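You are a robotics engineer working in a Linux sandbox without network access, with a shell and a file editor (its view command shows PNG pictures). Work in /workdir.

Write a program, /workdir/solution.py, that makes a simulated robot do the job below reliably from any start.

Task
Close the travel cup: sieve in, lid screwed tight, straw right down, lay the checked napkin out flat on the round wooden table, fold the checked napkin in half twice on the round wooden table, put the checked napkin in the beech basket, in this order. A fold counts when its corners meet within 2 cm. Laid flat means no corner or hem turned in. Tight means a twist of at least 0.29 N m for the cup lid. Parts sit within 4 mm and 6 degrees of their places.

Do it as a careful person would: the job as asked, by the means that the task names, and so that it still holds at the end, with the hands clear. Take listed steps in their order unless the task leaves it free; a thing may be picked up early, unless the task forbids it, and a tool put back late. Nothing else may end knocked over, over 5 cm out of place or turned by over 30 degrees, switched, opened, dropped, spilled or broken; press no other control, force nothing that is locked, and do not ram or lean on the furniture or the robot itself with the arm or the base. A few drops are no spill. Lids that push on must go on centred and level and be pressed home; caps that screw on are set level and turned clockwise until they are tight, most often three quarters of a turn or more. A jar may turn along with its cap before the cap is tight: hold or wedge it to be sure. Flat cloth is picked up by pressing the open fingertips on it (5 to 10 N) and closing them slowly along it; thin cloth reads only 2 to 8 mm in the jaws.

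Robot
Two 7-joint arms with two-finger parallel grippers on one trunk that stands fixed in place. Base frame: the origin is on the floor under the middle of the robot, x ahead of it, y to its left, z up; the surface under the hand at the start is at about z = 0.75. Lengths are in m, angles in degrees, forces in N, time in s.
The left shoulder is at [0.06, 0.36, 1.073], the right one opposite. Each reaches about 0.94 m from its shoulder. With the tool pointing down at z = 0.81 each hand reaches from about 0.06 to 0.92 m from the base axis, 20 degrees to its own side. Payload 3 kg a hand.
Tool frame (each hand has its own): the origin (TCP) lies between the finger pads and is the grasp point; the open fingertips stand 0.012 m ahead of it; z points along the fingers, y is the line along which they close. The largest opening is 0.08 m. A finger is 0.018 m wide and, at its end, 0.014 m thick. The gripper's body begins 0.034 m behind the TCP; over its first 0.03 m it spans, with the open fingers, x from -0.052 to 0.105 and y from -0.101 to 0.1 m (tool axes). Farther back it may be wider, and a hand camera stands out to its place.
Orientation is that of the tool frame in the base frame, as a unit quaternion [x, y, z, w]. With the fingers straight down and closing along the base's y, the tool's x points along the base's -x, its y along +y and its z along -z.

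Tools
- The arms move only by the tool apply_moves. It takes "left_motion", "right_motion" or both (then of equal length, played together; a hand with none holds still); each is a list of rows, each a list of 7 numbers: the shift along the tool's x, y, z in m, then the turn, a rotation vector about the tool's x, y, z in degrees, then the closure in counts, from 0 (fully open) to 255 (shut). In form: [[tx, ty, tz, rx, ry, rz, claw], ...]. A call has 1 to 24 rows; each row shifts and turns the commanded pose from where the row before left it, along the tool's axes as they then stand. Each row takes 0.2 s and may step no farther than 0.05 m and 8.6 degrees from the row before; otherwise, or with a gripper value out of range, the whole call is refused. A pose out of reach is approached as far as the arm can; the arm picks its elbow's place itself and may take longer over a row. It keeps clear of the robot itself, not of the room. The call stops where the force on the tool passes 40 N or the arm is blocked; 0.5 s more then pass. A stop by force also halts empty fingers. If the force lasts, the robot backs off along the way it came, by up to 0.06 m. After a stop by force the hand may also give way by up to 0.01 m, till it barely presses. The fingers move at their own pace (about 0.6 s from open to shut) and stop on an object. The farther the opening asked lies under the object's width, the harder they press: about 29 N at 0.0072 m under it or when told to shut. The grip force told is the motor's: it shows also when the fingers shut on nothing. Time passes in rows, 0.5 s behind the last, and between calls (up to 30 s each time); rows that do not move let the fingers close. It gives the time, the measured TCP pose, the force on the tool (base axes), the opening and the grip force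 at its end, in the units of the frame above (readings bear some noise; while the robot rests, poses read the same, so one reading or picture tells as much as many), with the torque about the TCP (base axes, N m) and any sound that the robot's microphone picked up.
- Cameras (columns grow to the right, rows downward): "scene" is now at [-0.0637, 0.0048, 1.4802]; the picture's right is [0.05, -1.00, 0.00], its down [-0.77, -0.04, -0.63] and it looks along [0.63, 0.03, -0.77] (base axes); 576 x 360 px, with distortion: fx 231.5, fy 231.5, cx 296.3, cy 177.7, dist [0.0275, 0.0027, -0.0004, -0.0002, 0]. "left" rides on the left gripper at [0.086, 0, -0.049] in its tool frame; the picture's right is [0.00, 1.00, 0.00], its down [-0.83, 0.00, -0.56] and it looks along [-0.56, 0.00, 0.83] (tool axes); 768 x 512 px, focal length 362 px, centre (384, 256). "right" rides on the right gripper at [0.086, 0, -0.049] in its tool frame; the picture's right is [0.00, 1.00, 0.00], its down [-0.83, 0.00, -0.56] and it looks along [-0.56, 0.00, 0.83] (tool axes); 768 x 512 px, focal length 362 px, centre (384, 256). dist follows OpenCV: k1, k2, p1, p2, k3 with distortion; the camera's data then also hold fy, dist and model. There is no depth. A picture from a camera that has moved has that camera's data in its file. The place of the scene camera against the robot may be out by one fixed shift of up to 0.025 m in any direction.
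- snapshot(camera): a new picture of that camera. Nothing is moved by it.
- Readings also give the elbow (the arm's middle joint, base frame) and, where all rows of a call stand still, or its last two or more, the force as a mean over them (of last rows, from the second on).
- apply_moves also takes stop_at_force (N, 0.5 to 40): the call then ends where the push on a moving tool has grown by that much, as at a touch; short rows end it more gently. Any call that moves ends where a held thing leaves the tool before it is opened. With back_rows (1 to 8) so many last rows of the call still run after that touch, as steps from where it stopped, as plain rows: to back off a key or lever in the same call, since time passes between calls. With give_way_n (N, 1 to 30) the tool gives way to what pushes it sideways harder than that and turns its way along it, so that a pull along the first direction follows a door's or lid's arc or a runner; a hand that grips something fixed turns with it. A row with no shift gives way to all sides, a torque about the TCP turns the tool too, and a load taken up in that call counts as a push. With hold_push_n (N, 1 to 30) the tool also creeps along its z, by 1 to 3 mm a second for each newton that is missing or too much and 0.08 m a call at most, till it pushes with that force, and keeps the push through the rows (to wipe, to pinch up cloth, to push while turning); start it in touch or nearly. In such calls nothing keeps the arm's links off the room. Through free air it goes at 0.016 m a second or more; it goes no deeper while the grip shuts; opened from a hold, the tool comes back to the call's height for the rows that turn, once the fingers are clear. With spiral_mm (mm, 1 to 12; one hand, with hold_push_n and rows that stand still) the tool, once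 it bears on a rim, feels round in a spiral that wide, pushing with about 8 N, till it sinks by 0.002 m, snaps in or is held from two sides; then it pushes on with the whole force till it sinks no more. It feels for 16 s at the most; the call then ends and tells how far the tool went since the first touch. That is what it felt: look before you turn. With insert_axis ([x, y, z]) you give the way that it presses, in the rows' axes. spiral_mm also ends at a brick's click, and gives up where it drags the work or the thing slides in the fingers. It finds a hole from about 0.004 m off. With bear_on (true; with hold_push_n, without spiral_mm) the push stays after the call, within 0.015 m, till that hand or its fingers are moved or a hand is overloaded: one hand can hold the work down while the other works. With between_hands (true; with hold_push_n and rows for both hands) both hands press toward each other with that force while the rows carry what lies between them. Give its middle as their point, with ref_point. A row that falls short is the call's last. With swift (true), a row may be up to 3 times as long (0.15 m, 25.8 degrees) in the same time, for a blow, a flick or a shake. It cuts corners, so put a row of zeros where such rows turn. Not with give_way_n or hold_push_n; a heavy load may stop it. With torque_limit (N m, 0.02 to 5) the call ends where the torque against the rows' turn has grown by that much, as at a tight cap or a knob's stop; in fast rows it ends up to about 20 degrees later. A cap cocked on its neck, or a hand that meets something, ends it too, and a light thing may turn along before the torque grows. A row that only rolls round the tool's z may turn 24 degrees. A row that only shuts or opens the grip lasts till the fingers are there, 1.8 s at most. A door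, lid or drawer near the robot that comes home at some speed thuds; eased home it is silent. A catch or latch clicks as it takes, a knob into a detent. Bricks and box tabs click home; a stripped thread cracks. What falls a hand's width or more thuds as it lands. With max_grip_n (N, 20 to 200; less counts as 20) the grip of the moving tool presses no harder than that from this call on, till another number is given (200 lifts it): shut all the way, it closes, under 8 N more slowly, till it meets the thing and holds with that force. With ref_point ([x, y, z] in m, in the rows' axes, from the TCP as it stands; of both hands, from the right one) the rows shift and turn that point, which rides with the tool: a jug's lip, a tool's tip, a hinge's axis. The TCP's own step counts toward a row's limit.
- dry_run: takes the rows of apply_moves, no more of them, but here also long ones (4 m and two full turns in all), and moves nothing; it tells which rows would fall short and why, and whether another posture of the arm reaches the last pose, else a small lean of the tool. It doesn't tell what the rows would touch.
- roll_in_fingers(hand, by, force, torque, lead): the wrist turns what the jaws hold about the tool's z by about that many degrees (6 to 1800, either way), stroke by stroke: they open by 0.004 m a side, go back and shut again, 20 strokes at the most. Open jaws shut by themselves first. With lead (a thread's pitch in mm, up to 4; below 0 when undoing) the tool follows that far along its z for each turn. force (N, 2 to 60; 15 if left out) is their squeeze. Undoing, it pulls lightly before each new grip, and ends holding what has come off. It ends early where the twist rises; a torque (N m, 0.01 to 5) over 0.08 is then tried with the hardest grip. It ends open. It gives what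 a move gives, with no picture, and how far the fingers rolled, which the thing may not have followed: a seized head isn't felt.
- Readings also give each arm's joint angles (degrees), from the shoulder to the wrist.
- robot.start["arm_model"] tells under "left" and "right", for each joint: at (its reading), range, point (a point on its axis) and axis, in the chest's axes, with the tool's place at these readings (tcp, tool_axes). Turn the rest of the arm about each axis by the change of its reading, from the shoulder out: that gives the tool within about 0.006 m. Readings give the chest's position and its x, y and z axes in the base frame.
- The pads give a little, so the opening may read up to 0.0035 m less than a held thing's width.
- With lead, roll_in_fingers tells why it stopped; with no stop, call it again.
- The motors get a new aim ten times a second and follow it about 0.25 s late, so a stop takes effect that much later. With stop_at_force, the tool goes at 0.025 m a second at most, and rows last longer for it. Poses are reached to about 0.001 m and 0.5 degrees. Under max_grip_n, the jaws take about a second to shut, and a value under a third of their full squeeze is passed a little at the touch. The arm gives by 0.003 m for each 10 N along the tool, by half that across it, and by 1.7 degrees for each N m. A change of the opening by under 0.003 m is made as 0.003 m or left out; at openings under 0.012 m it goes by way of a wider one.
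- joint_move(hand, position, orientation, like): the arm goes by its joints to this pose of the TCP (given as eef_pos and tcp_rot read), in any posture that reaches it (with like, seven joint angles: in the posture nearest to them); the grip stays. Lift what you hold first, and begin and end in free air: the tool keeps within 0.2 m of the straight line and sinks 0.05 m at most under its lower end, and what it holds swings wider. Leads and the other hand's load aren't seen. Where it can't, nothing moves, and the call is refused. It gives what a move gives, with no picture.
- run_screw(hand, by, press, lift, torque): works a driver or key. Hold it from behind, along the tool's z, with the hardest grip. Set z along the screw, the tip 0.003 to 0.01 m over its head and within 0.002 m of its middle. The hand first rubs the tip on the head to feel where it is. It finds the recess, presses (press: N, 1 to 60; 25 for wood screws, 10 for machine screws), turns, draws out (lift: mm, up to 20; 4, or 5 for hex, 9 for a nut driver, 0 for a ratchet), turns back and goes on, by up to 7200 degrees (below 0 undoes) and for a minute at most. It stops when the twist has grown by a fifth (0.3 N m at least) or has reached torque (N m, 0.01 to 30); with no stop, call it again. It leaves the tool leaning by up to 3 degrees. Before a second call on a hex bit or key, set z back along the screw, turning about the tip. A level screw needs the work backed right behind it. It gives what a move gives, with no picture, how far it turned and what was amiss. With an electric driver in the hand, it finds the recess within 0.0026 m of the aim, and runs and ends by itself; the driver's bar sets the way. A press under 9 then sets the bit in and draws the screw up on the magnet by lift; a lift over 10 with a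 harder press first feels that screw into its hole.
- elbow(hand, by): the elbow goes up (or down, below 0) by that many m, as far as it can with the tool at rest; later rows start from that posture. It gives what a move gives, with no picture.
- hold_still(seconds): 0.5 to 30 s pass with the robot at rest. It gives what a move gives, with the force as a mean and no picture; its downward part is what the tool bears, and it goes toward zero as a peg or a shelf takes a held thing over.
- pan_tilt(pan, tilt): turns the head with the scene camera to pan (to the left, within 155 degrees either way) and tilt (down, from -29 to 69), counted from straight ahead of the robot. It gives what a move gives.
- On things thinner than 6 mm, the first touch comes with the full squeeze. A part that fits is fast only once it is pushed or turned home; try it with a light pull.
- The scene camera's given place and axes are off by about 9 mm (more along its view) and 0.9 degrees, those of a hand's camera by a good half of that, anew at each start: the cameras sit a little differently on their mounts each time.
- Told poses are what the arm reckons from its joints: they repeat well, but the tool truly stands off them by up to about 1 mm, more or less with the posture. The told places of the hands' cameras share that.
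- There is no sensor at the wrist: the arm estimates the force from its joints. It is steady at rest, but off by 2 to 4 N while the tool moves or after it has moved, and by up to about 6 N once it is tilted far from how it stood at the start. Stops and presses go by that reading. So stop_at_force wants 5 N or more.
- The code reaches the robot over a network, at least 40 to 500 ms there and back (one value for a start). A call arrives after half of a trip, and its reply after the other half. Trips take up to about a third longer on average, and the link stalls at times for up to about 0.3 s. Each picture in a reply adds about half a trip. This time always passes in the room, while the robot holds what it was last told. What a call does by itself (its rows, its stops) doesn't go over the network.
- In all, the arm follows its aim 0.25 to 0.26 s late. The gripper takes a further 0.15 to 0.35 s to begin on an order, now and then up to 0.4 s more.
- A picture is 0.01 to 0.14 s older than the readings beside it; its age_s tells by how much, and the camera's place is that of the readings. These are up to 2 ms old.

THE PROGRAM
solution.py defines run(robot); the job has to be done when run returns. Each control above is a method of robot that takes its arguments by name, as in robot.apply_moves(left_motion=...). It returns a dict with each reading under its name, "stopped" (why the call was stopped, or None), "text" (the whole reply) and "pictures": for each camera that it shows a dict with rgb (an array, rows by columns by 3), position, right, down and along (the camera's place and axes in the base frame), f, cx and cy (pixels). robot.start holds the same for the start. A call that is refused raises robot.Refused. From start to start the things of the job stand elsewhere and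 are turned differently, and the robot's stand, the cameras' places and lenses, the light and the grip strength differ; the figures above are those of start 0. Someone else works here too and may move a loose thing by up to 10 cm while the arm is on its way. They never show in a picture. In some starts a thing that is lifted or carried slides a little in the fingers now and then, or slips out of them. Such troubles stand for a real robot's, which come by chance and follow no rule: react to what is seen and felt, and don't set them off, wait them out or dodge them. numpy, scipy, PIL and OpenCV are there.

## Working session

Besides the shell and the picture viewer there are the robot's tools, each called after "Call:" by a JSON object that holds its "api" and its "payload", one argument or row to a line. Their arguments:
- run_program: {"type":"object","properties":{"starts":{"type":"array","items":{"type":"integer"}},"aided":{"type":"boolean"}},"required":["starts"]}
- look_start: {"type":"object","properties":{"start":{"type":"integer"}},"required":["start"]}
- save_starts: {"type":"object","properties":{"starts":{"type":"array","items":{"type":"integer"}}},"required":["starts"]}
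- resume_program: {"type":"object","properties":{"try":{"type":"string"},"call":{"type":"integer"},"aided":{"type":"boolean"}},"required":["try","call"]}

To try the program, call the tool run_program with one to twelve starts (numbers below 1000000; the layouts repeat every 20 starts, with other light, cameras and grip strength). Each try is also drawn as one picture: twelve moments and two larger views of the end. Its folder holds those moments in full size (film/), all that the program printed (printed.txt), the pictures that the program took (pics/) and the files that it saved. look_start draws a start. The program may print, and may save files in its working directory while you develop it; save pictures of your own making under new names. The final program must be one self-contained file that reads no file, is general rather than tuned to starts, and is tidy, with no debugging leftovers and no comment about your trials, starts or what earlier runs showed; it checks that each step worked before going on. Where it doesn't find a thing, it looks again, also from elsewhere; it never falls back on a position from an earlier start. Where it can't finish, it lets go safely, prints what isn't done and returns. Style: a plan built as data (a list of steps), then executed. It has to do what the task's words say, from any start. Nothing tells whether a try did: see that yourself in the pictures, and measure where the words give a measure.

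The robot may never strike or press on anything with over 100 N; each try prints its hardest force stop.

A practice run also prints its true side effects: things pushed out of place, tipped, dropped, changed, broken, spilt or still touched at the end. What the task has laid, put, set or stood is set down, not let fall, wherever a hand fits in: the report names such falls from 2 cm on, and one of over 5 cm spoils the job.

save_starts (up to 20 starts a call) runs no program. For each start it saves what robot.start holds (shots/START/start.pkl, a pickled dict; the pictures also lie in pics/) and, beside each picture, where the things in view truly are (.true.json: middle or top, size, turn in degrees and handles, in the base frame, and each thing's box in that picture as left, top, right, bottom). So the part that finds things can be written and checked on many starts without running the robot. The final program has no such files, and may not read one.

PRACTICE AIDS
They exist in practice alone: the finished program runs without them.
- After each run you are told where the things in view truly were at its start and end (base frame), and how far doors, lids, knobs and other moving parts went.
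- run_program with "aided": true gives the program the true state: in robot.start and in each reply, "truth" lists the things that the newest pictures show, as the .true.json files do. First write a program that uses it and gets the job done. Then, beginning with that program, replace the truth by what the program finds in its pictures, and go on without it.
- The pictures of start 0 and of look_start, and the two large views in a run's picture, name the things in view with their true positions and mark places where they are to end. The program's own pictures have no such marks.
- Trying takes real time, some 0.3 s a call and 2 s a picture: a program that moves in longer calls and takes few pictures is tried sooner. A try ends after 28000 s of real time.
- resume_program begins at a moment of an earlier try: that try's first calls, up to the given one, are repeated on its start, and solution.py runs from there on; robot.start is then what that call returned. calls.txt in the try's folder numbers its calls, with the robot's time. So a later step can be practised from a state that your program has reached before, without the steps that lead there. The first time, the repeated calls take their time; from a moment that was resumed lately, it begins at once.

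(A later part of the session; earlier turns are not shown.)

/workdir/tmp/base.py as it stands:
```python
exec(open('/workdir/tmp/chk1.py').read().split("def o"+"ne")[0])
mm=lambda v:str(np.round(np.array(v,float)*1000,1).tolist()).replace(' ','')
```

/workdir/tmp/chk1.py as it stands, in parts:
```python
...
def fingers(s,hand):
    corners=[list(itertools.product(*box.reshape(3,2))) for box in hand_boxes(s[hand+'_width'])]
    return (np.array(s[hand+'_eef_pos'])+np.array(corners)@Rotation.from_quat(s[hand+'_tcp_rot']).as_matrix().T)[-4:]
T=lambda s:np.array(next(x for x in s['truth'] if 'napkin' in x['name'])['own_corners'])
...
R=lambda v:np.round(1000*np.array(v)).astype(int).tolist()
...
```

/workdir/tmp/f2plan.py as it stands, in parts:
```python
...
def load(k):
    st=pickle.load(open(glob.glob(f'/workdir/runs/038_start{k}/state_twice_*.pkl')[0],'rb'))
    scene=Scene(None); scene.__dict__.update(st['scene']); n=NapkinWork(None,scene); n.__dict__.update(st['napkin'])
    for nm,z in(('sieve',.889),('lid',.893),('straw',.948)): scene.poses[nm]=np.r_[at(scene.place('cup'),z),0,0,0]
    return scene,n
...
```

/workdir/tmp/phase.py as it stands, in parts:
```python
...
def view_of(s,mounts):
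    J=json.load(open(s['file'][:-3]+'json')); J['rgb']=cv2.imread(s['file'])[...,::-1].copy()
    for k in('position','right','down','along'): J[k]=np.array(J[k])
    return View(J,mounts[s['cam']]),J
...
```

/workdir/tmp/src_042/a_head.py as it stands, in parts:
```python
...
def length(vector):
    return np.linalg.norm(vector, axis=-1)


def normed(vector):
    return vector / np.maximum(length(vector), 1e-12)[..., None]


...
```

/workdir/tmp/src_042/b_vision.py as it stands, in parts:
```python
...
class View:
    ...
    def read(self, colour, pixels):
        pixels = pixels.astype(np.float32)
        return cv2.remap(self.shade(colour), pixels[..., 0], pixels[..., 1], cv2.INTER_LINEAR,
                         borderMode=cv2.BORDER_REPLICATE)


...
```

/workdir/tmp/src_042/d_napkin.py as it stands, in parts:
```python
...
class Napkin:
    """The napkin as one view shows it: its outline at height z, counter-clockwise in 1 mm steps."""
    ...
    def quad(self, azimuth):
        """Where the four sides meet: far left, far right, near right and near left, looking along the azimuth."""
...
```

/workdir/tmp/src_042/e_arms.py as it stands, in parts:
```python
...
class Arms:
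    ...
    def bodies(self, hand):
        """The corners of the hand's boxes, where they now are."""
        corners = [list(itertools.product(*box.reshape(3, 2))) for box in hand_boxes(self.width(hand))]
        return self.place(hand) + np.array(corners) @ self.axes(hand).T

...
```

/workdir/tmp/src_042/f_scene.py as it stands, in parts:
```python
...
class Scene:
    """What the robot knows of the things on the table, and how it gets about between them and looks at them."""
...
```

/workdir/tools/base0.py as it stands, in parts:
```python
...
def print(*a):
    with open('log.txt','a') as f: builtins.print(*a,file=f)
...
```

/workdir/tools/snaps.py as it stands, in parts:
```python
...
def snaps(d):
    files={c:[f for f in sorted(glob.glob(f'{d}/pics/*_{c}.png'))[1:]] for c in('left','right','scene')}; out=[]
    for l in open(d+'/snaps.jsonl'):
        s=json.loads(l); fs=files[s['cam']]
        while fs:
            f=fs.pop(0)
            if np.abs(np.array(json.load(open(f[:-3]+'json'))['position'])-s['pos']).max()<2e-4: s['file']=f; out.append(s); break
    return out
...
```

```bash
cd /workdir; cp -r src tmp/src_044; cat tmp/fz1.py tmp/dg4.py; cat tmp/chk1.py | head -40; ls runs | tail -30 | tr '\n' ' '; python3 tmp/top.py 044 4 0.42 211:is_flat 215:is_flat 042_start3:is_flat 042_start6:is_flat 042_start12:is_flat 041_start109:is_flat 039_start9:is_flat 200:is_flat
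```

```text
exec(open('/workdir/tmp/base.py').read())
def one(d):
    S=snaps(d); out=[]
    st=pickle.load(open(sorted(glob.glob(d+'/state_flat*'))[0],'rb')); sc=Scene(None); sc.__dict__.update(st['scene'])
    for i,s in enumerate(S):
        if 'is_flat' in s['tag'] and 'is_flat' not in (S[i+1]['tag'] if i+1<len(S) else ''):
            x=next(x for x in s['truth'] if 'napkin' in x['name'])
            if x['lies_open']<.8: continue
            try:
                v,J=view_of(s,sc.mounts); v.fingers=list(fingers(s,'right')); n=Napkin(v,T(s).mean(0),sc.bodies().values()); q=n.quad(0); t=T(s)
                tips=np.array([c.tip for c in n.corners() if c.doubt<.6]).reshape(-1,3); g=[length(tips-c).min(initial=1) for c in q]; sd=length(q-np.roll(q,1,0))
                ok=max(g)<.0135 and n.checks>=98 and sd.min()>.315
                out.append(f"{d[-11:]} #{s['call']} {ok} open{x['lies_open']} top{x['top_z']} gaps{R(g)} checks{n.checks} sides{R(sd)} true{R(length(t-np.roll(t,1,0)))}".replace(', ',','))
            except Exception as e: out.append(d[-11:]+repr(e)[:50])
    return out
if __name__=='__main__':
    with Pool(2) as p: print('\n'.join(sum(p.map(one,sorted(sum([glob.glob(f'/workdir/runs/{r}_start*') for r in sys.argv[1:]],[]))),[])))
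exec(open('/workdir/tmp/base.py').read())
def one(d):
    S=snaps(d)
    i=next((i for i,s in enumerate(S) if 'is_flat' in s['tag']),None)
    j=next((i for i,s in enumerate(S) if s['tag'].startswith('flatten')),None)
    if i is None or j is None: return None
    st=pickle.load(open(sorted(glob.glob(d+'/state_flat*'))[0],'rb')); sc=Scene(None); sc.__dict__.update(st['scene'])
    s=S[j]; A=Rotation.from_quat(s['left_tcp_rot']).as_matrix(); loc=(T(s)[3]-np.array(s['left_eef_pos']))@A
    s0=S[j-1]; v,J=view_of(s0,sc.mounts); v.fingers=list(fingers(s0,'right')); t0=T(s0); n=Napkin(v,t0.mean(0),sc.bodies().values())
    c=min(n.corners(),key=lambda c:length(c.tip-t0[3])); e=c.tip-t0[3]; inw=c.inward+45
    # true inset of the hand's line from the true corner
    hand=np.array(s['left_eef_pos']); ins=(hand-t0[3])@unit(inw-90); dep=(hand-t0[3])@unit(inw)
    k=next((x for x in S if 'strip' in x['tag'] or 'folded_once' in x['tag']),None); f1=R((T(k)[3]-T(k)[0])[:2]) if k else None
    t=T(S[i]); ims=[]
    for x in (s0,S[i]):
        v,J=view_of(x,sc.mounts); N=128; size=.08; tt=T(x); c0=tt[3]+.018*normed(tt.mean(0)-tt[3]); g=np.linspace(size/2,-size/2,N); P=np.stack([*np.meshgrid(c0[0]+g,c0[1]+g,indexing='ij'),np.full((N,N),.752)],-1)
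        px=v.pixels(P).astype(np.float32); im=cv2.remap(cv2.imread(x['file']),px[...,0],px[...,1],cv2.INTER_CUBIC)
        cv2.circle(im,(int((c0[1]+size/2-tt[3][1])/size*N),int((c0[0]+size/2-tt[3][0])/size*N)),1,(0,0,255),-1); ims.append(im)
    im=np.hstack(ims); nm=d[-12:].replace('start','').split('/')[-1]; cv2.putText(im,f"{nm} {f1}",(2,122),0,.42,(0,255,255),1)
    return length(t[2]-t[3])+length(t[0]-t[3]),f"{nm} inset{R(ins)} depth{R(dep)} held{R(loc)} z0 {R(t0[3][2]-.75)} inw{c.inward:.0f} doubt{c.doubt:.2f} CD{R(length(t[2]-t[3]))} DA{R(length(t[0]-t[3]))} F1{f1}",im
if __name__=='__main__':
    with Pool(2) as p: rows=sorted([r for r in p.map(one,sorted(sum([glob.glob(f'/workdir/runs/{r}_start*') for r in sys.argv[1:]],[]))) if r],key=lambda r:r[0])
    print('\n'.join(r[1].replace(', ',',') for r in rows)); ims=[r[2] for r in rows][:36]
    while len(ims)%6: ims.append(ims[0]*0)
    cv2.imwrite('/workdir/tmp/m.png',np.vstack([np.hstack(ims[i:i+6]) for i in range(0,len(ims),6)]))
import sys,re; exec(open('/workdir/tmp/phase.py').read().split("if __name__")[0])
from multiprocessing import Pool
def fingers(s,hand):
    corners=[list(itertools.product(*box.reshape(3,2))) for box in hand_boxes(s[hand+'_width'])]
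    return (np.array(s[hand+'_eef_pos'])+np.array(corners)@Rotation.from_quat(s[hand+'_tcp_rot']).as_matrix().T)[-4:]
T=lambda s:np.array(next(x for x in s['truth'] if 'napkin' in x['name'])['own_corners'])
def nap(d,s,z,colour=pale):
    st=pickle.load(open(sorted(glob.glob(d+'/state_once*'))[0],'rb')); sc=Scene(None); sc.__dict__.update(st['scene'])
    v,J=view_of(s,sc.mounts); v.fingers=list(fingers(s,s['cam'])); return Napkin(v,T(s).mean(0),sc.bodies().values() if colour is pale else (),z,colour),st
R=lambda v:np.round(1000*np.array(v)).astype(int).tolist()
def one(d):
    try:
        S=snaps(d); out=d[-11:]
        s=[s for s in S if 'is_flat' in s['tag']][-1]; n,st=nap(d,s,.751); az=st['napkin']['azimuth']; q=n.quad(az); t=T(s)
        x=next(x for x in s['truth'] if 'napkin' in x['name'])
        out+=f" flat {x['lies_open']} top{x['top_z']} gaps{R([length(n.outline-c).min() for c in q])} sides{R(length(q-np.roll(q,-1,0)))} true{R(length(t-np.roll(t,-1,0)))} z{R(t[:,2]-.751)}"
        s=[s for s in S if 'is_folded_once' in s['tag'] or 'strip_hems' in s['tag']][0]; n,st=nap(d,s,.752); q=n.quad(az); t=T(s)
        left=heading(q[0]-q[1]); H=n.hems(q[0],(left+90,left+180),(True,True))+n.hems(q[1],(left+90,left),(True,False))
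        out+=f" | F1 {R((t[3]-t[0])[:2])}{R((t[2]-t[1])[:2])} len{R(length(q-np.roll(q,-1,0))[[3,1]])} h{R([h.short for h in H])}"
    except Exception as e: out+=' '+repr(e)[:40]
    return out.replace(', ',',')
if __name__=='__main__':
    with Pool(8) as p: print('\n'.join(p.map(one,sorted(sum([glob.glob(f'/workdir/runs/{r}_start*') for r in sys.argv[1:]],[])))))
041_start111 041_start112 041_start115 041_start116 041_start117 042_start0 042_start1 042_start10 042_start12 042_start15 042_start2 042_start3 042_start4 042_start5 042_start6 042_start7 042_start9 043_start1 044_start200 044_start201 044_start203 044_start204 044_start205 044_start206 044_start207 044_start209 044_start210 044_start211 044_start212 044_start215 
```

View /workdir/tmp/m.png

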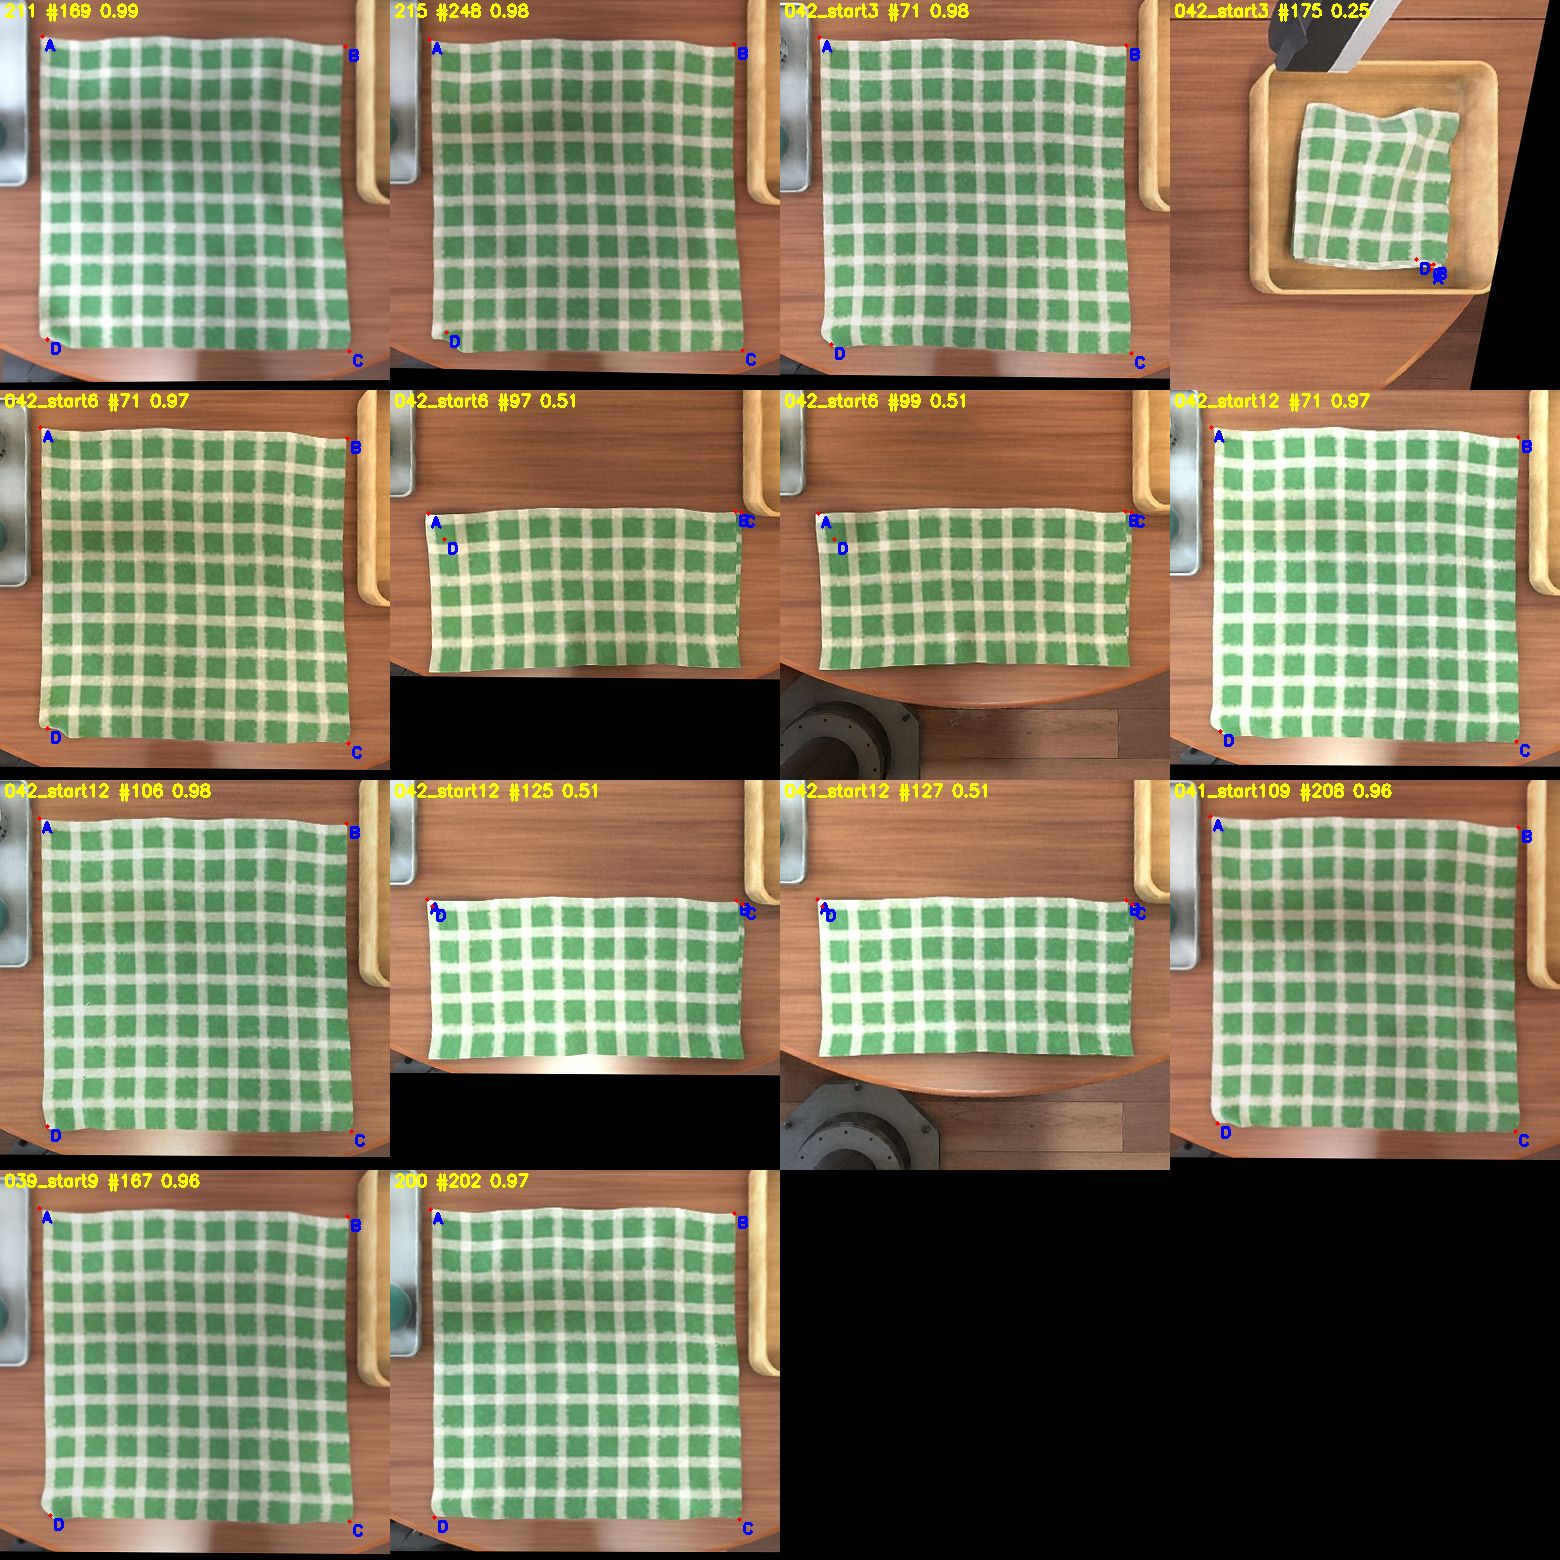

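```bash
cd /workdir; cat > tmp/fz2.py <<'E'
exec(open('/workdir/tmp/base.py').read())
def blunt(n,corner,lo=20,hi=55):
    o=n.outline; i=length(o-corner).argmin()
    hems=[o[(i+way*np.arange(lo,hi))%len(o)] for way in(1,-1)]
    ways=[np.linalg.svd(h-h.mean(0))[2][0] for h in hems]
    back=np.linalg.lstsq(np.stack([ways[0],-ways[1]],1),hems[1].mean(0)-hems[0].mean(0),rcond=None)[0]
    tip=hems[0].mean(0)+back[0]*ways[0]; out=normed(tip-n.middle)
    return ((tip-o)@out).min(),tip
def one(d):
    S=snaps(d); out=[]
    try: st=pickle.load(open(sorted(glob.glob(d+'/state_flat*'))[0],'rb'))
    except IndexError: return []
    sc=Scene(None); sc.__dict__.update(st['scene'])
    for i,s in enumerate(S):
        if 'is_flat' in s['tag'] and 'is_flat' not in (S[i+1]['tag'] if i+1<len(S) else ''):
            x=next(x for x in s['truth'] if 'napkin' in x['name'])
            if x['lies_open']<.8: continue
            try:
                v,J=view_of(s,sc.mounts); v.fingers=list(fingers(s,'right')); n=Napkin(v,T(s).mean(0),sc.bodies().values()); q=n.quad(0); t=T(s)
                b=[blunt(n,c) for c in q]; b2=[blunt(n,c,16,45)[0] for c in q]; b3=[blunt(n,c,25,80)[0] for c in q]
                k=next((y for y in S[i+1:] if any(w in y['tag'] for w in('strip','folded_once','is_flat'))),None); f1=R((T(k)[3]-T(k)[0])[:2]) if k and 'is_flat' not in k['tag'] else None
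                miss=[((tip-tt)@normed(tip-n.middle)) for (_,tip),tt in zip(b,t)]
                out.append((max(y[0] for y in b),f"{d[-12:].split('/')[-1].replace('start','')} top{x['top_z']} b{R([y[0] for y in b])} b2{R(b2)} b3{R(b3)} miss{R(miss)} zD{R(t[3][2]-.75)} F1{f1}".replace(', ',',')))
            except Exception as e: out.append((1,d[-11:]+repr(e)[:50]))
    return out
if __name__=='__main__':
    with Pool(2) as p: print('\n'.join(r[1] for r in sorted(sum(p.map(one,sorted(sum([glob.glob(f'/workdir/runs/{r}_start*') for r in sys.argv[1:]],[]))),[]))[::-1]))
E
time python3 tmp/fz2.py 039 040 041 042 044
```

```text
042_12 top0.762 b[1,-1,1,10] b2[3,-1,3,9] b3[0,-1,2,7] miss[2,-1,1,12] zD5 F1[-7,-6]
042_3 top0.763 b[-1,-1,0,10] b2[1,0,0,13] b3[0,0,3,7] miss[0,-1,0,13] zD1 F1[-15,-17]
039_9 top0.763 b[1,-1,2,10] b2[2,0,4,13] b3[-2,0,2,7] miss[-1,-1,4,12] zD1 F1[-6,-8]
041_109 top0.76 b[1,-1,4,9] b2[1,1,6,6] b3[0,0,4,9] miss[2,0,5,10] zD1 F1[-8,-7]
042_12 top0.761 b[0,-2,2,8] b2[2,-1,4,10] b3[-2,0,2,6] miss[0,-1,3,11] zD1 F1None
044_211 top0.764 b[1,-1,4,6] b2[2,0,6,2] b3[-2,1,4,10] miss[3,-2,1,10] zD1 F1[-27,-18]
044_205 top0.758 b[0,-1,1,5] b2[2,0,3,5] b3[-2,-1,-1,6] miss[2,-1,0,6] zD1 F1[-6,-5]
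044_203 top0.765 b[0,-2,-3,5] b2[1,-2,-2,5] b3[-2,0,-1,5] miss[2,-1,-3,5] zD1 F1[-8,-4]
042_6 top0.763 b[0,-1,2,5] b2[1,0,3,-1] b3[-2,0,2,9] miss[2,-2,1,11] zD1 F1[-28,-18]
040_5 top0.757 b[1,-1,3,5] b2[2,0,3,6] b3[0,0,1,4] miss[1,-1,4,6] zD1 F1[-7,-6]
039_15 top0.757 b[0,-1,5,3] b2[1,0,6,5] b3[-2,0,-3,2] miss[2,-1,3,4] zD1 F1[-4,-9]
039_14 top0.758 b[1,-1,0,4] b2[2,0,4,5] b3[-1,0,0,4] miss[2,-1,-1,5] zD1 F1[-8,2]
042_9 top0.759 b[1,-1,1,4] b2[2,-1,5,5] b3[-1,0,-1,3] miss[-1,-1,4,5] zD1 F1[-6,-6]
039_3 top0.758 b[0,-1,1,4] b2[1,0,4,6] b3[-1,0,1,3] miss[1,-2,1,4] zD1 F1[-6,-5]
042_4 top0.758 b[-1,0,1,4] b2[1,1,4,5] b3[-2,1,0,3] miss[2,1,0,4] zD1 F1[-9,-4]
044_215 top0.759 b[0,-1,1,4] b2[1,0,2,-2] b3[-2,0,0,11] miss[0,-2,1,21] zD1 F1[-27,-23]
040_0 top0.758 b[-1,-1,0,4] b2[1,-1,4,4] b3[-2,0,-1,3] miss[-1,-1,1,4] zD1 F1[-30,0]
044_204 top0.759 b[0,-1,-1,4] b2[2,0,3,5] b3[-2,0,-1,4] miss[1,0,-1,3] zD1 F1[-6,-4]
044_210 top0.758 b[1,0,0,4] b2[3,0,3,5] b3[-2,0,1,4] miss[2,0,-1,4] zD1 F1[-7,-7]
041_117 top0.757 b[-1,-1,3,4] b2[0,0,4,4] b3[-2,1,1,3] miss[0,-2,2,5] zD1 F1[-8,-4]
042_1 top0.767 b[4,0,2,2] b2[4,1,3,3] b3[3,-3,2,2] miss[18,23,1,3] zD1 F1None
039_6 top0.758 b[0,0,0,4] b2[1,1,3,5] b3[-3,0,0,5] miss[1,-1,0,5] zD1 F1[-6,-8]
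042_1 top0.767 b[4,0,2,2] b2[4,1,4,4] b3[3,-3,1,1] miss[18,24,1,4] zD1 F1None
041_110 top0.759 b[1,-1,2,4] b2[1,0,3,2] b3[-1,0,2,5] miss[3,-2,1,7] zD5 F1[-8,-11]
040_4 top0.757 b[0,0,4,3] b2[2,1,6,4] b3[-2,0,4,4] miss[3,1,4,3] zD1 F1[-5,-7]
040_9 top0.757 b[1,-1,2,4] b2[2,0,4,6] b3[-2,0,1,3] miss[-1,-1,4,4] zD1 F1[30,-65]
042_10 top0.757 b[0,0,1,4] b2[2,0,4,4] b3[-2,0,2,4] miss[1,1,1,4] zD1 F1[-7,-6]
041_100 top0.757 b[-1,-1,-7,4] b2[1,0,-5,4] b3[-2,0,-3,4] miss[0,-3,-4,5] zD3 F1[-4,-10]
042_1 top0.767 b[4,0,1,3] b2[4,0,3,3] b3[3,-3,2,2] miss[19,23,1,4] zD1 F1None
040_8 top0.758 b[0,-1,4,3] b2[1,0,6,3] b3[-2,0,4,6] miss[1,-2,3,4] zD1 F1None
039_4 top0.757 b[1,-1,2,4] b2[2,0,5,6] b3[-2,0,1,3] miss[3,1,1,4] zD1 F1[-9,-8]
039_14 top0.758 b[0,-1,1,4] b2[2,0,4,5] b3[-1,1,1,3] miss[2,0,1,4] zD1 F1None
042_7 top0.757 b[0,-1,1,4] b2[2,0,3,4] b3[-2,0,2,4] miss[2,-3,-1,5] zD1 F1[-7,-8]
041_101 top0.758 b[0,-1,4,3] b2[1,0,6,4] b3[-2,0,3,3] miss[0,-2,2,4] zD1 F1[-6,-8]
044_200 top0.758 b[1,-1,1,4] b2[2,0,2,6] b3[0,0,0,3] miss[2,1,1,3] zD1 F1[-6,-6]
042_2 top0.759 b[0,-1,1,4] b2[2,-1,3,5] b3[-2,0,-1,4] miss[1,-2,1,5] zD1 F1[-7,-5]
041_115 top0.759 b[2,-1,4,3] b2[4,0,6,5] b3[0,0,1,3] miss[4,0,2,3] zD1 F1[-3,-8]
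040_3 top0.758 b[1,-1,1,4] b2[2,0,4,4] b3[-1,-1,1,4] miss[0,-2,2,5] zD1 F1[-13,23]
042_1 top0.767 b[4,-1,1,2] b2[3,0,2,3] b3[3,-3,2,2] miss[18,23,0,4] zD1 F1None
042_0 top0.76 b[-1,-1,4,3] b2[0,0,3,4] b3[-2,0,4,3] miss[-1,0,4,3] zD1 F1[-7,-6]
041_105 top0.758 b[2,2,4,3] b2[4,2,5,5] b3[-1,1,-1,3] miss[2,0,4,6] zD1 F1[-6,-8]
044_209 top0.759 b[-1,-1,0,4] b2[1,0,3,4] b3[-2,0,-1,3] miss[-1,-1,1,4] zD1 F1[-3,-3]
042_1 top0.767 b[3,0,-1,2] b2[3,0,1,3] b3[2,-2,1,2] miss[19,20,-2,4] zD1 F1None
040_1 top0.757 b[0,0,1,3] b2[2,0,4,4] b3[-1,0,0,4] miss[1,-2,1,5] zD1 F1[-50,-15]
041_104 top0.759 b[0,-1,0,3] b2[2,0,4,5] b3[-2,0,-1,3] miss[0,-4,-1,4] zD1 F1[-6,-6]
042_1 top0.767 b[3,1,2,2] b2[3,1,3,4] b3[2,-1,2,1] miss[18,22,2,4] zD1 F1None
040_6 top0.761 b[1,-6,3,1] b2[1,-3,5,1] b3[-1,-2,4,1] miss[3,64,4,1] zD2 F1None
041_111 top0.76 b[1,-1,-4,3] b2[3,-1,-4,5] b3[-1,0,0,3] miss[3,0,-6,4] zD1 F1[-8,-8]
039_0 top0.76 b[0,-1,2,3] b2[3,0,2,5] b3[-2,0,1,0] miss[-1,0,3,4] zD2 F1[-8,-4]
040_15 top0.758 b[1,-1,2,3] b2[3,0,5,5] b3[-1,0,-5,3] miss[2,-2,1,4] zD1 F1[-5,-1]
044_207 top0.76 b[0,-1,1,3] b2[2,0,3,3] b3[-1,0,3,5] miss[2,0,0,5] zD4 F1[-12,-11]
039_1 top0.758 b[1,-1,1,3] b2[2,0,4,4] b3[-1,0,0,4] miss[0,-3,1,5] zD1 F1[-5,-8]
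042_9 top0.767 b[2,3,0,-5] b2[2,5,1,-1] b3[11,3,0,-8] miss[228,216,235,226] zD1 F1None
044_206 top0.759 b[1,-1,-1,3] b2[2,0,3,5] b3[-2,0,-2,4] miss[2,0,-2,3] zD1 F1[-6,-3]
040_10 top0.759 b[0,-1,1,3] b2[2,0,3,4] b3[-1,0,0,3] miss[1,1,1,3] zD1 F1[-76,43]
041_116 top0.758 b[1,0,0,3] b2[2,1,3,3] b3[-2,0,-7,4] miss[2,1,1,3] zD1 F1[-6,-7]
042_5 top0.757 b[2,-1,2,3] b2[3,0,4,4] b3[-1,-1,1,3] miss[2,-1,3,3] zD1 F1[-4,-8]
044_212 top0.759 b[0,0,0,3] b2[1,0,2,4] b3[-2,0,-1,2] miss[1,-2,-1,4] zD1 F1[-4,-7]
040_14 top0.758 b[1,-1,2,3] b2[1,-1,4,5] b3[-1,0,0,2] miss[1,-1,0,3] zD1 F1[-12,23]
041_107 top0.757 b[0,0,2,3] b2[1,0,4,4] b3[-1,0,2,3] miss[2,0,1,4] zD1 F1[-6,-5]
042_1 top0.766 b[3,1,-1,2] b2[3,1,0,3] b3[2,-2,2,1] miss[17,20,-1,4] zD1 F1None
040_2 top0.759 b[0,0,1,3] b2[2,0,4,3] b3[-2,0,0,3] miss[2,-1,1,3] zD1 F1[-2,-6]
039_2 top0.759 b[0,1,1,3] b2[1,1,5,4] b3[-1,0,-1,3] miss[2,0,0,5] zD1 F1[-8,-6]
042_15 top0.758 b[1,-1,2,3] b2[2,0,5,4] b3[-2,0,0,3] miss[2,-1,0,3] zD1 F1[-4,-7]
042_1 top0.767 b[1,-1,2,2] b2[3,0,5,2] b3[0,-3,2,1] miss[2,22,2,3] zD1 F1None
039_8 top0.758 b[1,0,2,2] b2[3,0,4,4] b3[0,0,2,1] miss[3,-1,1,2] zD1 F1[8,-13]
041_112 top0.757 b[1,-1,1,2] b2[2,0,4,4] b3[-2,0,1,2] miss[2,-1,0,3] zD1 F1[-6,-6]
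042_1 top0.768 b[2,-2,2,0] b2[3,-1,5,-2] b3[1,-2,0,2] miss[3,26,2,1] zD1 F1None
039_10 top0.758 b[0,-1,2,2] b2[1,0,4,4] b3[-2,0,2,2] miss[1,0,2,1] zD1 F1[-5,-1]
044_201 top0.758 b[0,-1,0,2] b2[2,0,2,2] b3[-2,0,0,1] miss[1,-1,-1,2] zD1 F1[-4,-3]
039_3 top0.758 b[1,-1,2,2] b2[2,0,4,3] b3[-2,0,1,3] miss[0,-2,2,2] zD1 F1None
039_5 top0.758 b[0,1,0,2] b2[1,1,3,3] b3[-1,2,-3,3] miss[0,1,1,2] zD1 F1[-5,-2]
039_8 top0.758 b[0,-1,2,0] b2[2,0,3,2] b3[-2,0,2,1] miss[2,-1,1,0] zD1 F1None
042_1 top0.766 b[0,1,1,-1] b2[1,1,3,0] b3[-1,3,2,-1] miss[0,26,1,0] zD2 F1None
real	0m6.226s
user	0m9.738s
sys	0m1.502s
```

```bash
cd /workdir; grep -n "PIC" runs/044_start211/log.txt | grep -i "flat\|look" | head -8 | cut -c1-150; python3 tmp/top.py 044 3 0.5 211:flatten 205:flatten 2>&1 | tail -3
```

```text
139:#130 PIC right look<flatten<_run_code [[650,-270,752],[642,-360,751],[563,-484,751],[457,-289,752]] 0.32 0.801
146:#137 PIC right look<flatten<_run_code [[650,-274,751],[647,-356,751],[491,-481,751],[429,-183,752]] 0.43 0.802
154:#145 PIC right flatten<_run_code<_run_module_as_main [[648,-275,756],[647,-355,751],[483,-479,751],[454,-205,762]] 0.42 0.802
169:#160 PIC right look<flatten<_run_code [[696,-142,751],[693,-463,751],[370,-479,751],[373,-154,751]] 0.97 0.765
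171:#162 PIC right look<flatten<_run_code [[696,-142,751],[693,-463,751],[370,-479,751],[373,-154,751]] 0.97 0.765
178:#169 PIC right look<is_flat<_run_code [[718,-152,751],[707,-478,751],[379,-482,751],[391,-157,751]] 0.99 0.764
194:#183 PIC right look<is_strip<_run_code [[538,-154,757],[538,-486,752],[533,-492,752],[511,-172,758]] 0.51 0.766
198:#185 PIC right look<strip_hems<even_out [[538,-154,757],[538,-486,752],[533,-492,752],[511,-172,758]] 0.51 0.766
```

View /workdir/tmp/m.png

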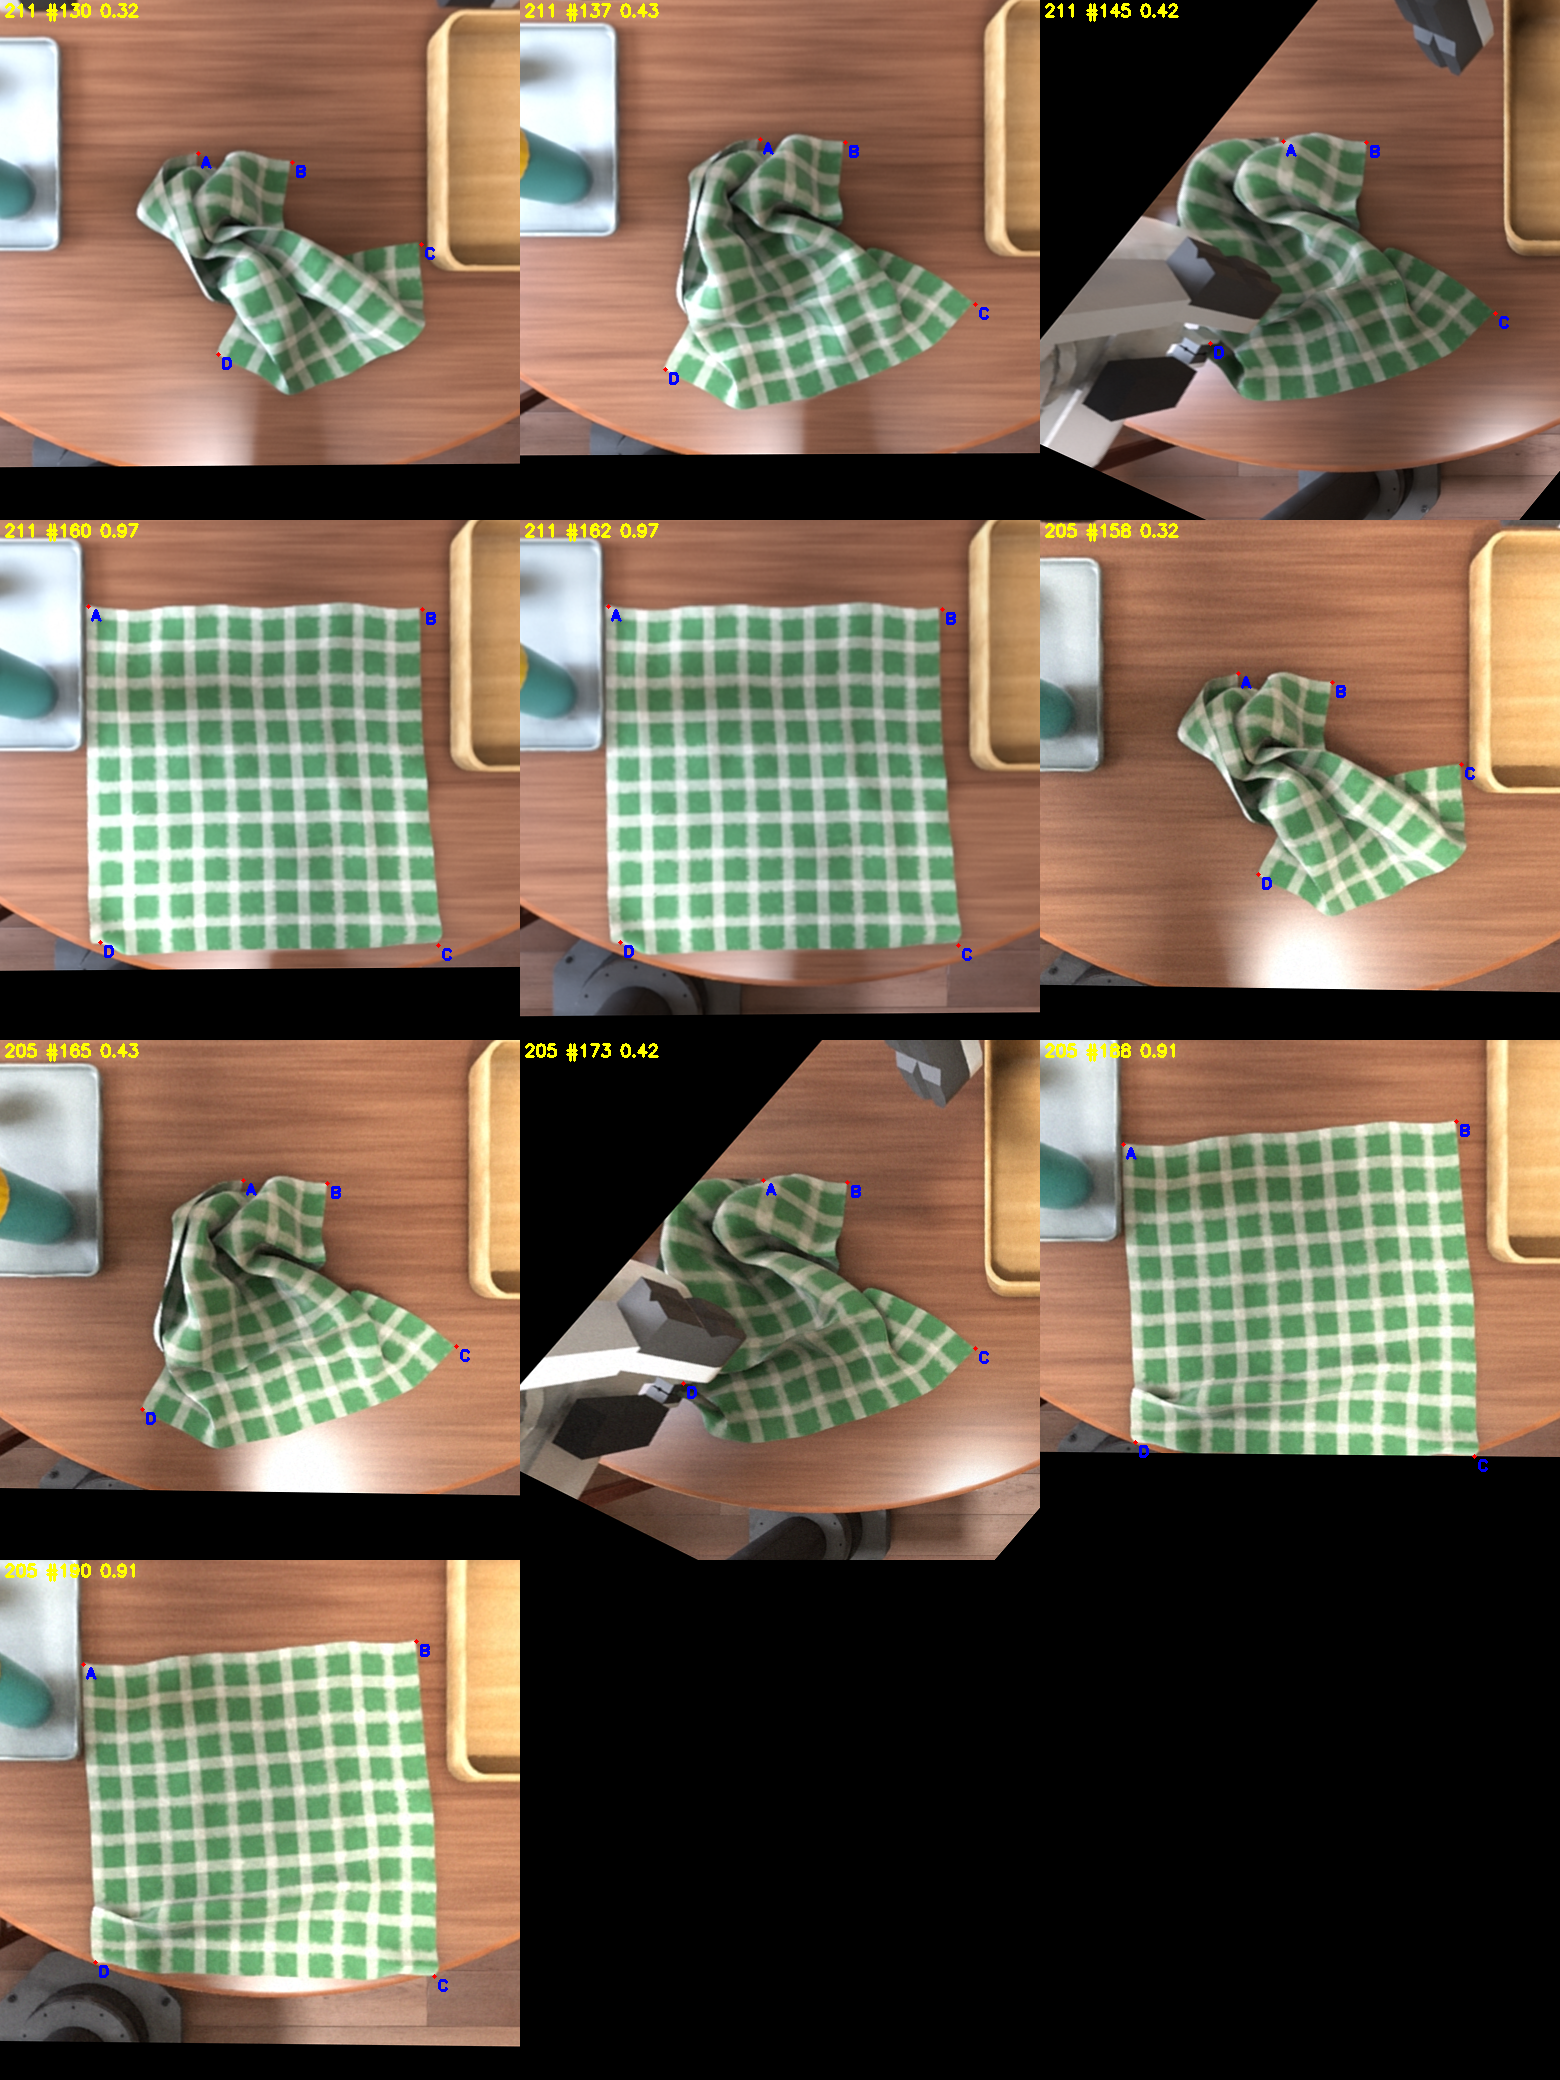

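```bash
cd /workdir; grep -n -i -B3 -A3 "no way" runs/044_start201/log.txt | cut -c1-330; grep -h "swing" runs/044_start*/log.txt | sed 's/^#[0-9]* t[0-9]* //' | cut -c1-200 | sort | awk 'NR%3==0'
```

```text
272-#205 t419 travel<look<fold_twice r[655,-264,1089] F[2,0,1] T0.01 w0.0799 g0 q[1,26,10,77,0,101,10] 
273-#206 PIC right look<fold_twice<_run_code [[769,-322,751],[439,-334,751],[431,-332,751],[765,-318,751]] 0.51 0.764
274-#207 t423 travel<set_elbow<take_end r[471,-461,1000] F[-1,1,3] T-0.18 w0.0799 g0 q[-12,-16,-2,147,-1,48,-104] 
275:SAY Could not fold the napkin twice: it found no way there; nothing moved
276-#208 t426 let_go<_run_code<_run_module_as_main l[448,144,1000] F[3,2,1] T-0.2 w0.05 g0 q[6,-13,23,144,7,49,-66] r[471,-461,1000] F[-1,0,3] T-0.18 w0.05 g0 q[-12,-16,-2,147,-1,49,-104] 
277-SAY undone 4 t 426
swing<set_elbow<look r[470,-460,1000] F[-1,1,0] T0.18 w0.0798 g0 q[-13,-16,-1,148,0,48,-104] 
swing<set_elbow<look r[470,-460,1000] F[0,-1,1] T0.18 w0.0796 g0 q[-13,-16,-1,148,0,48,-103] 
swing<set_elbow<look r[470,-460,1000] F[2,0,1] T-0.28 w0.0799 g0 q[-13,-16,0,148,0,49,-104] 
swing<set_elbow<look r[470,-462,999] F[0,0,0] T-0.25 w0.0799 g0 q[-14,-16,0,148,0,48,-104] 
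swing<set_elbow<take_end r[467,-457,1001] F[2,1,1] T-0.19 w0.0799 g0 q[-109,75,108,142,-66,89,-55] 
swing<set_elbow<take_end r[470,-460,1000] F[-1,-2,1] T0.23 w0.0801 g0 q[-109,75,108,141,-66,89,-55] 
swing<set_elbow<take_end r[470,-460,1000] F[-3,1,-1] T0.1 w0.0801 g0 q[-109,75,108,141,-66,89,-55] 
swing<set_elbow<take_end r[470,-460,1000] F[1,-2,-1] T-0.23 w0.0799 g0 q[-109,74,108,141,-66,89,-55] 
swing<take_at_edge<stow r[358,-588,898] F[-2,0,5] T-0.05 w0.0798 g0 q[-16,-6,-38,158,72,50,-55] 
swing<take_at_edge<stow r[367,-557,898] F[-1,-1,-1] T-0.06 w0.0797 g0 q[-16,-6,-35,159,68,51,-56] 
swing<take_at_edge<stow r[411,-546,898] F[0,3,-2] T0.01 w0.0801 g0 q[-12,-4,-30,157,81,46,-55] 
swing<take_at_edge<stow r[448,-570,898] F[0,-1,-1] T-0.06 w0.0796 g0 q[-1,0,-37,152,95,41,-53] 
```

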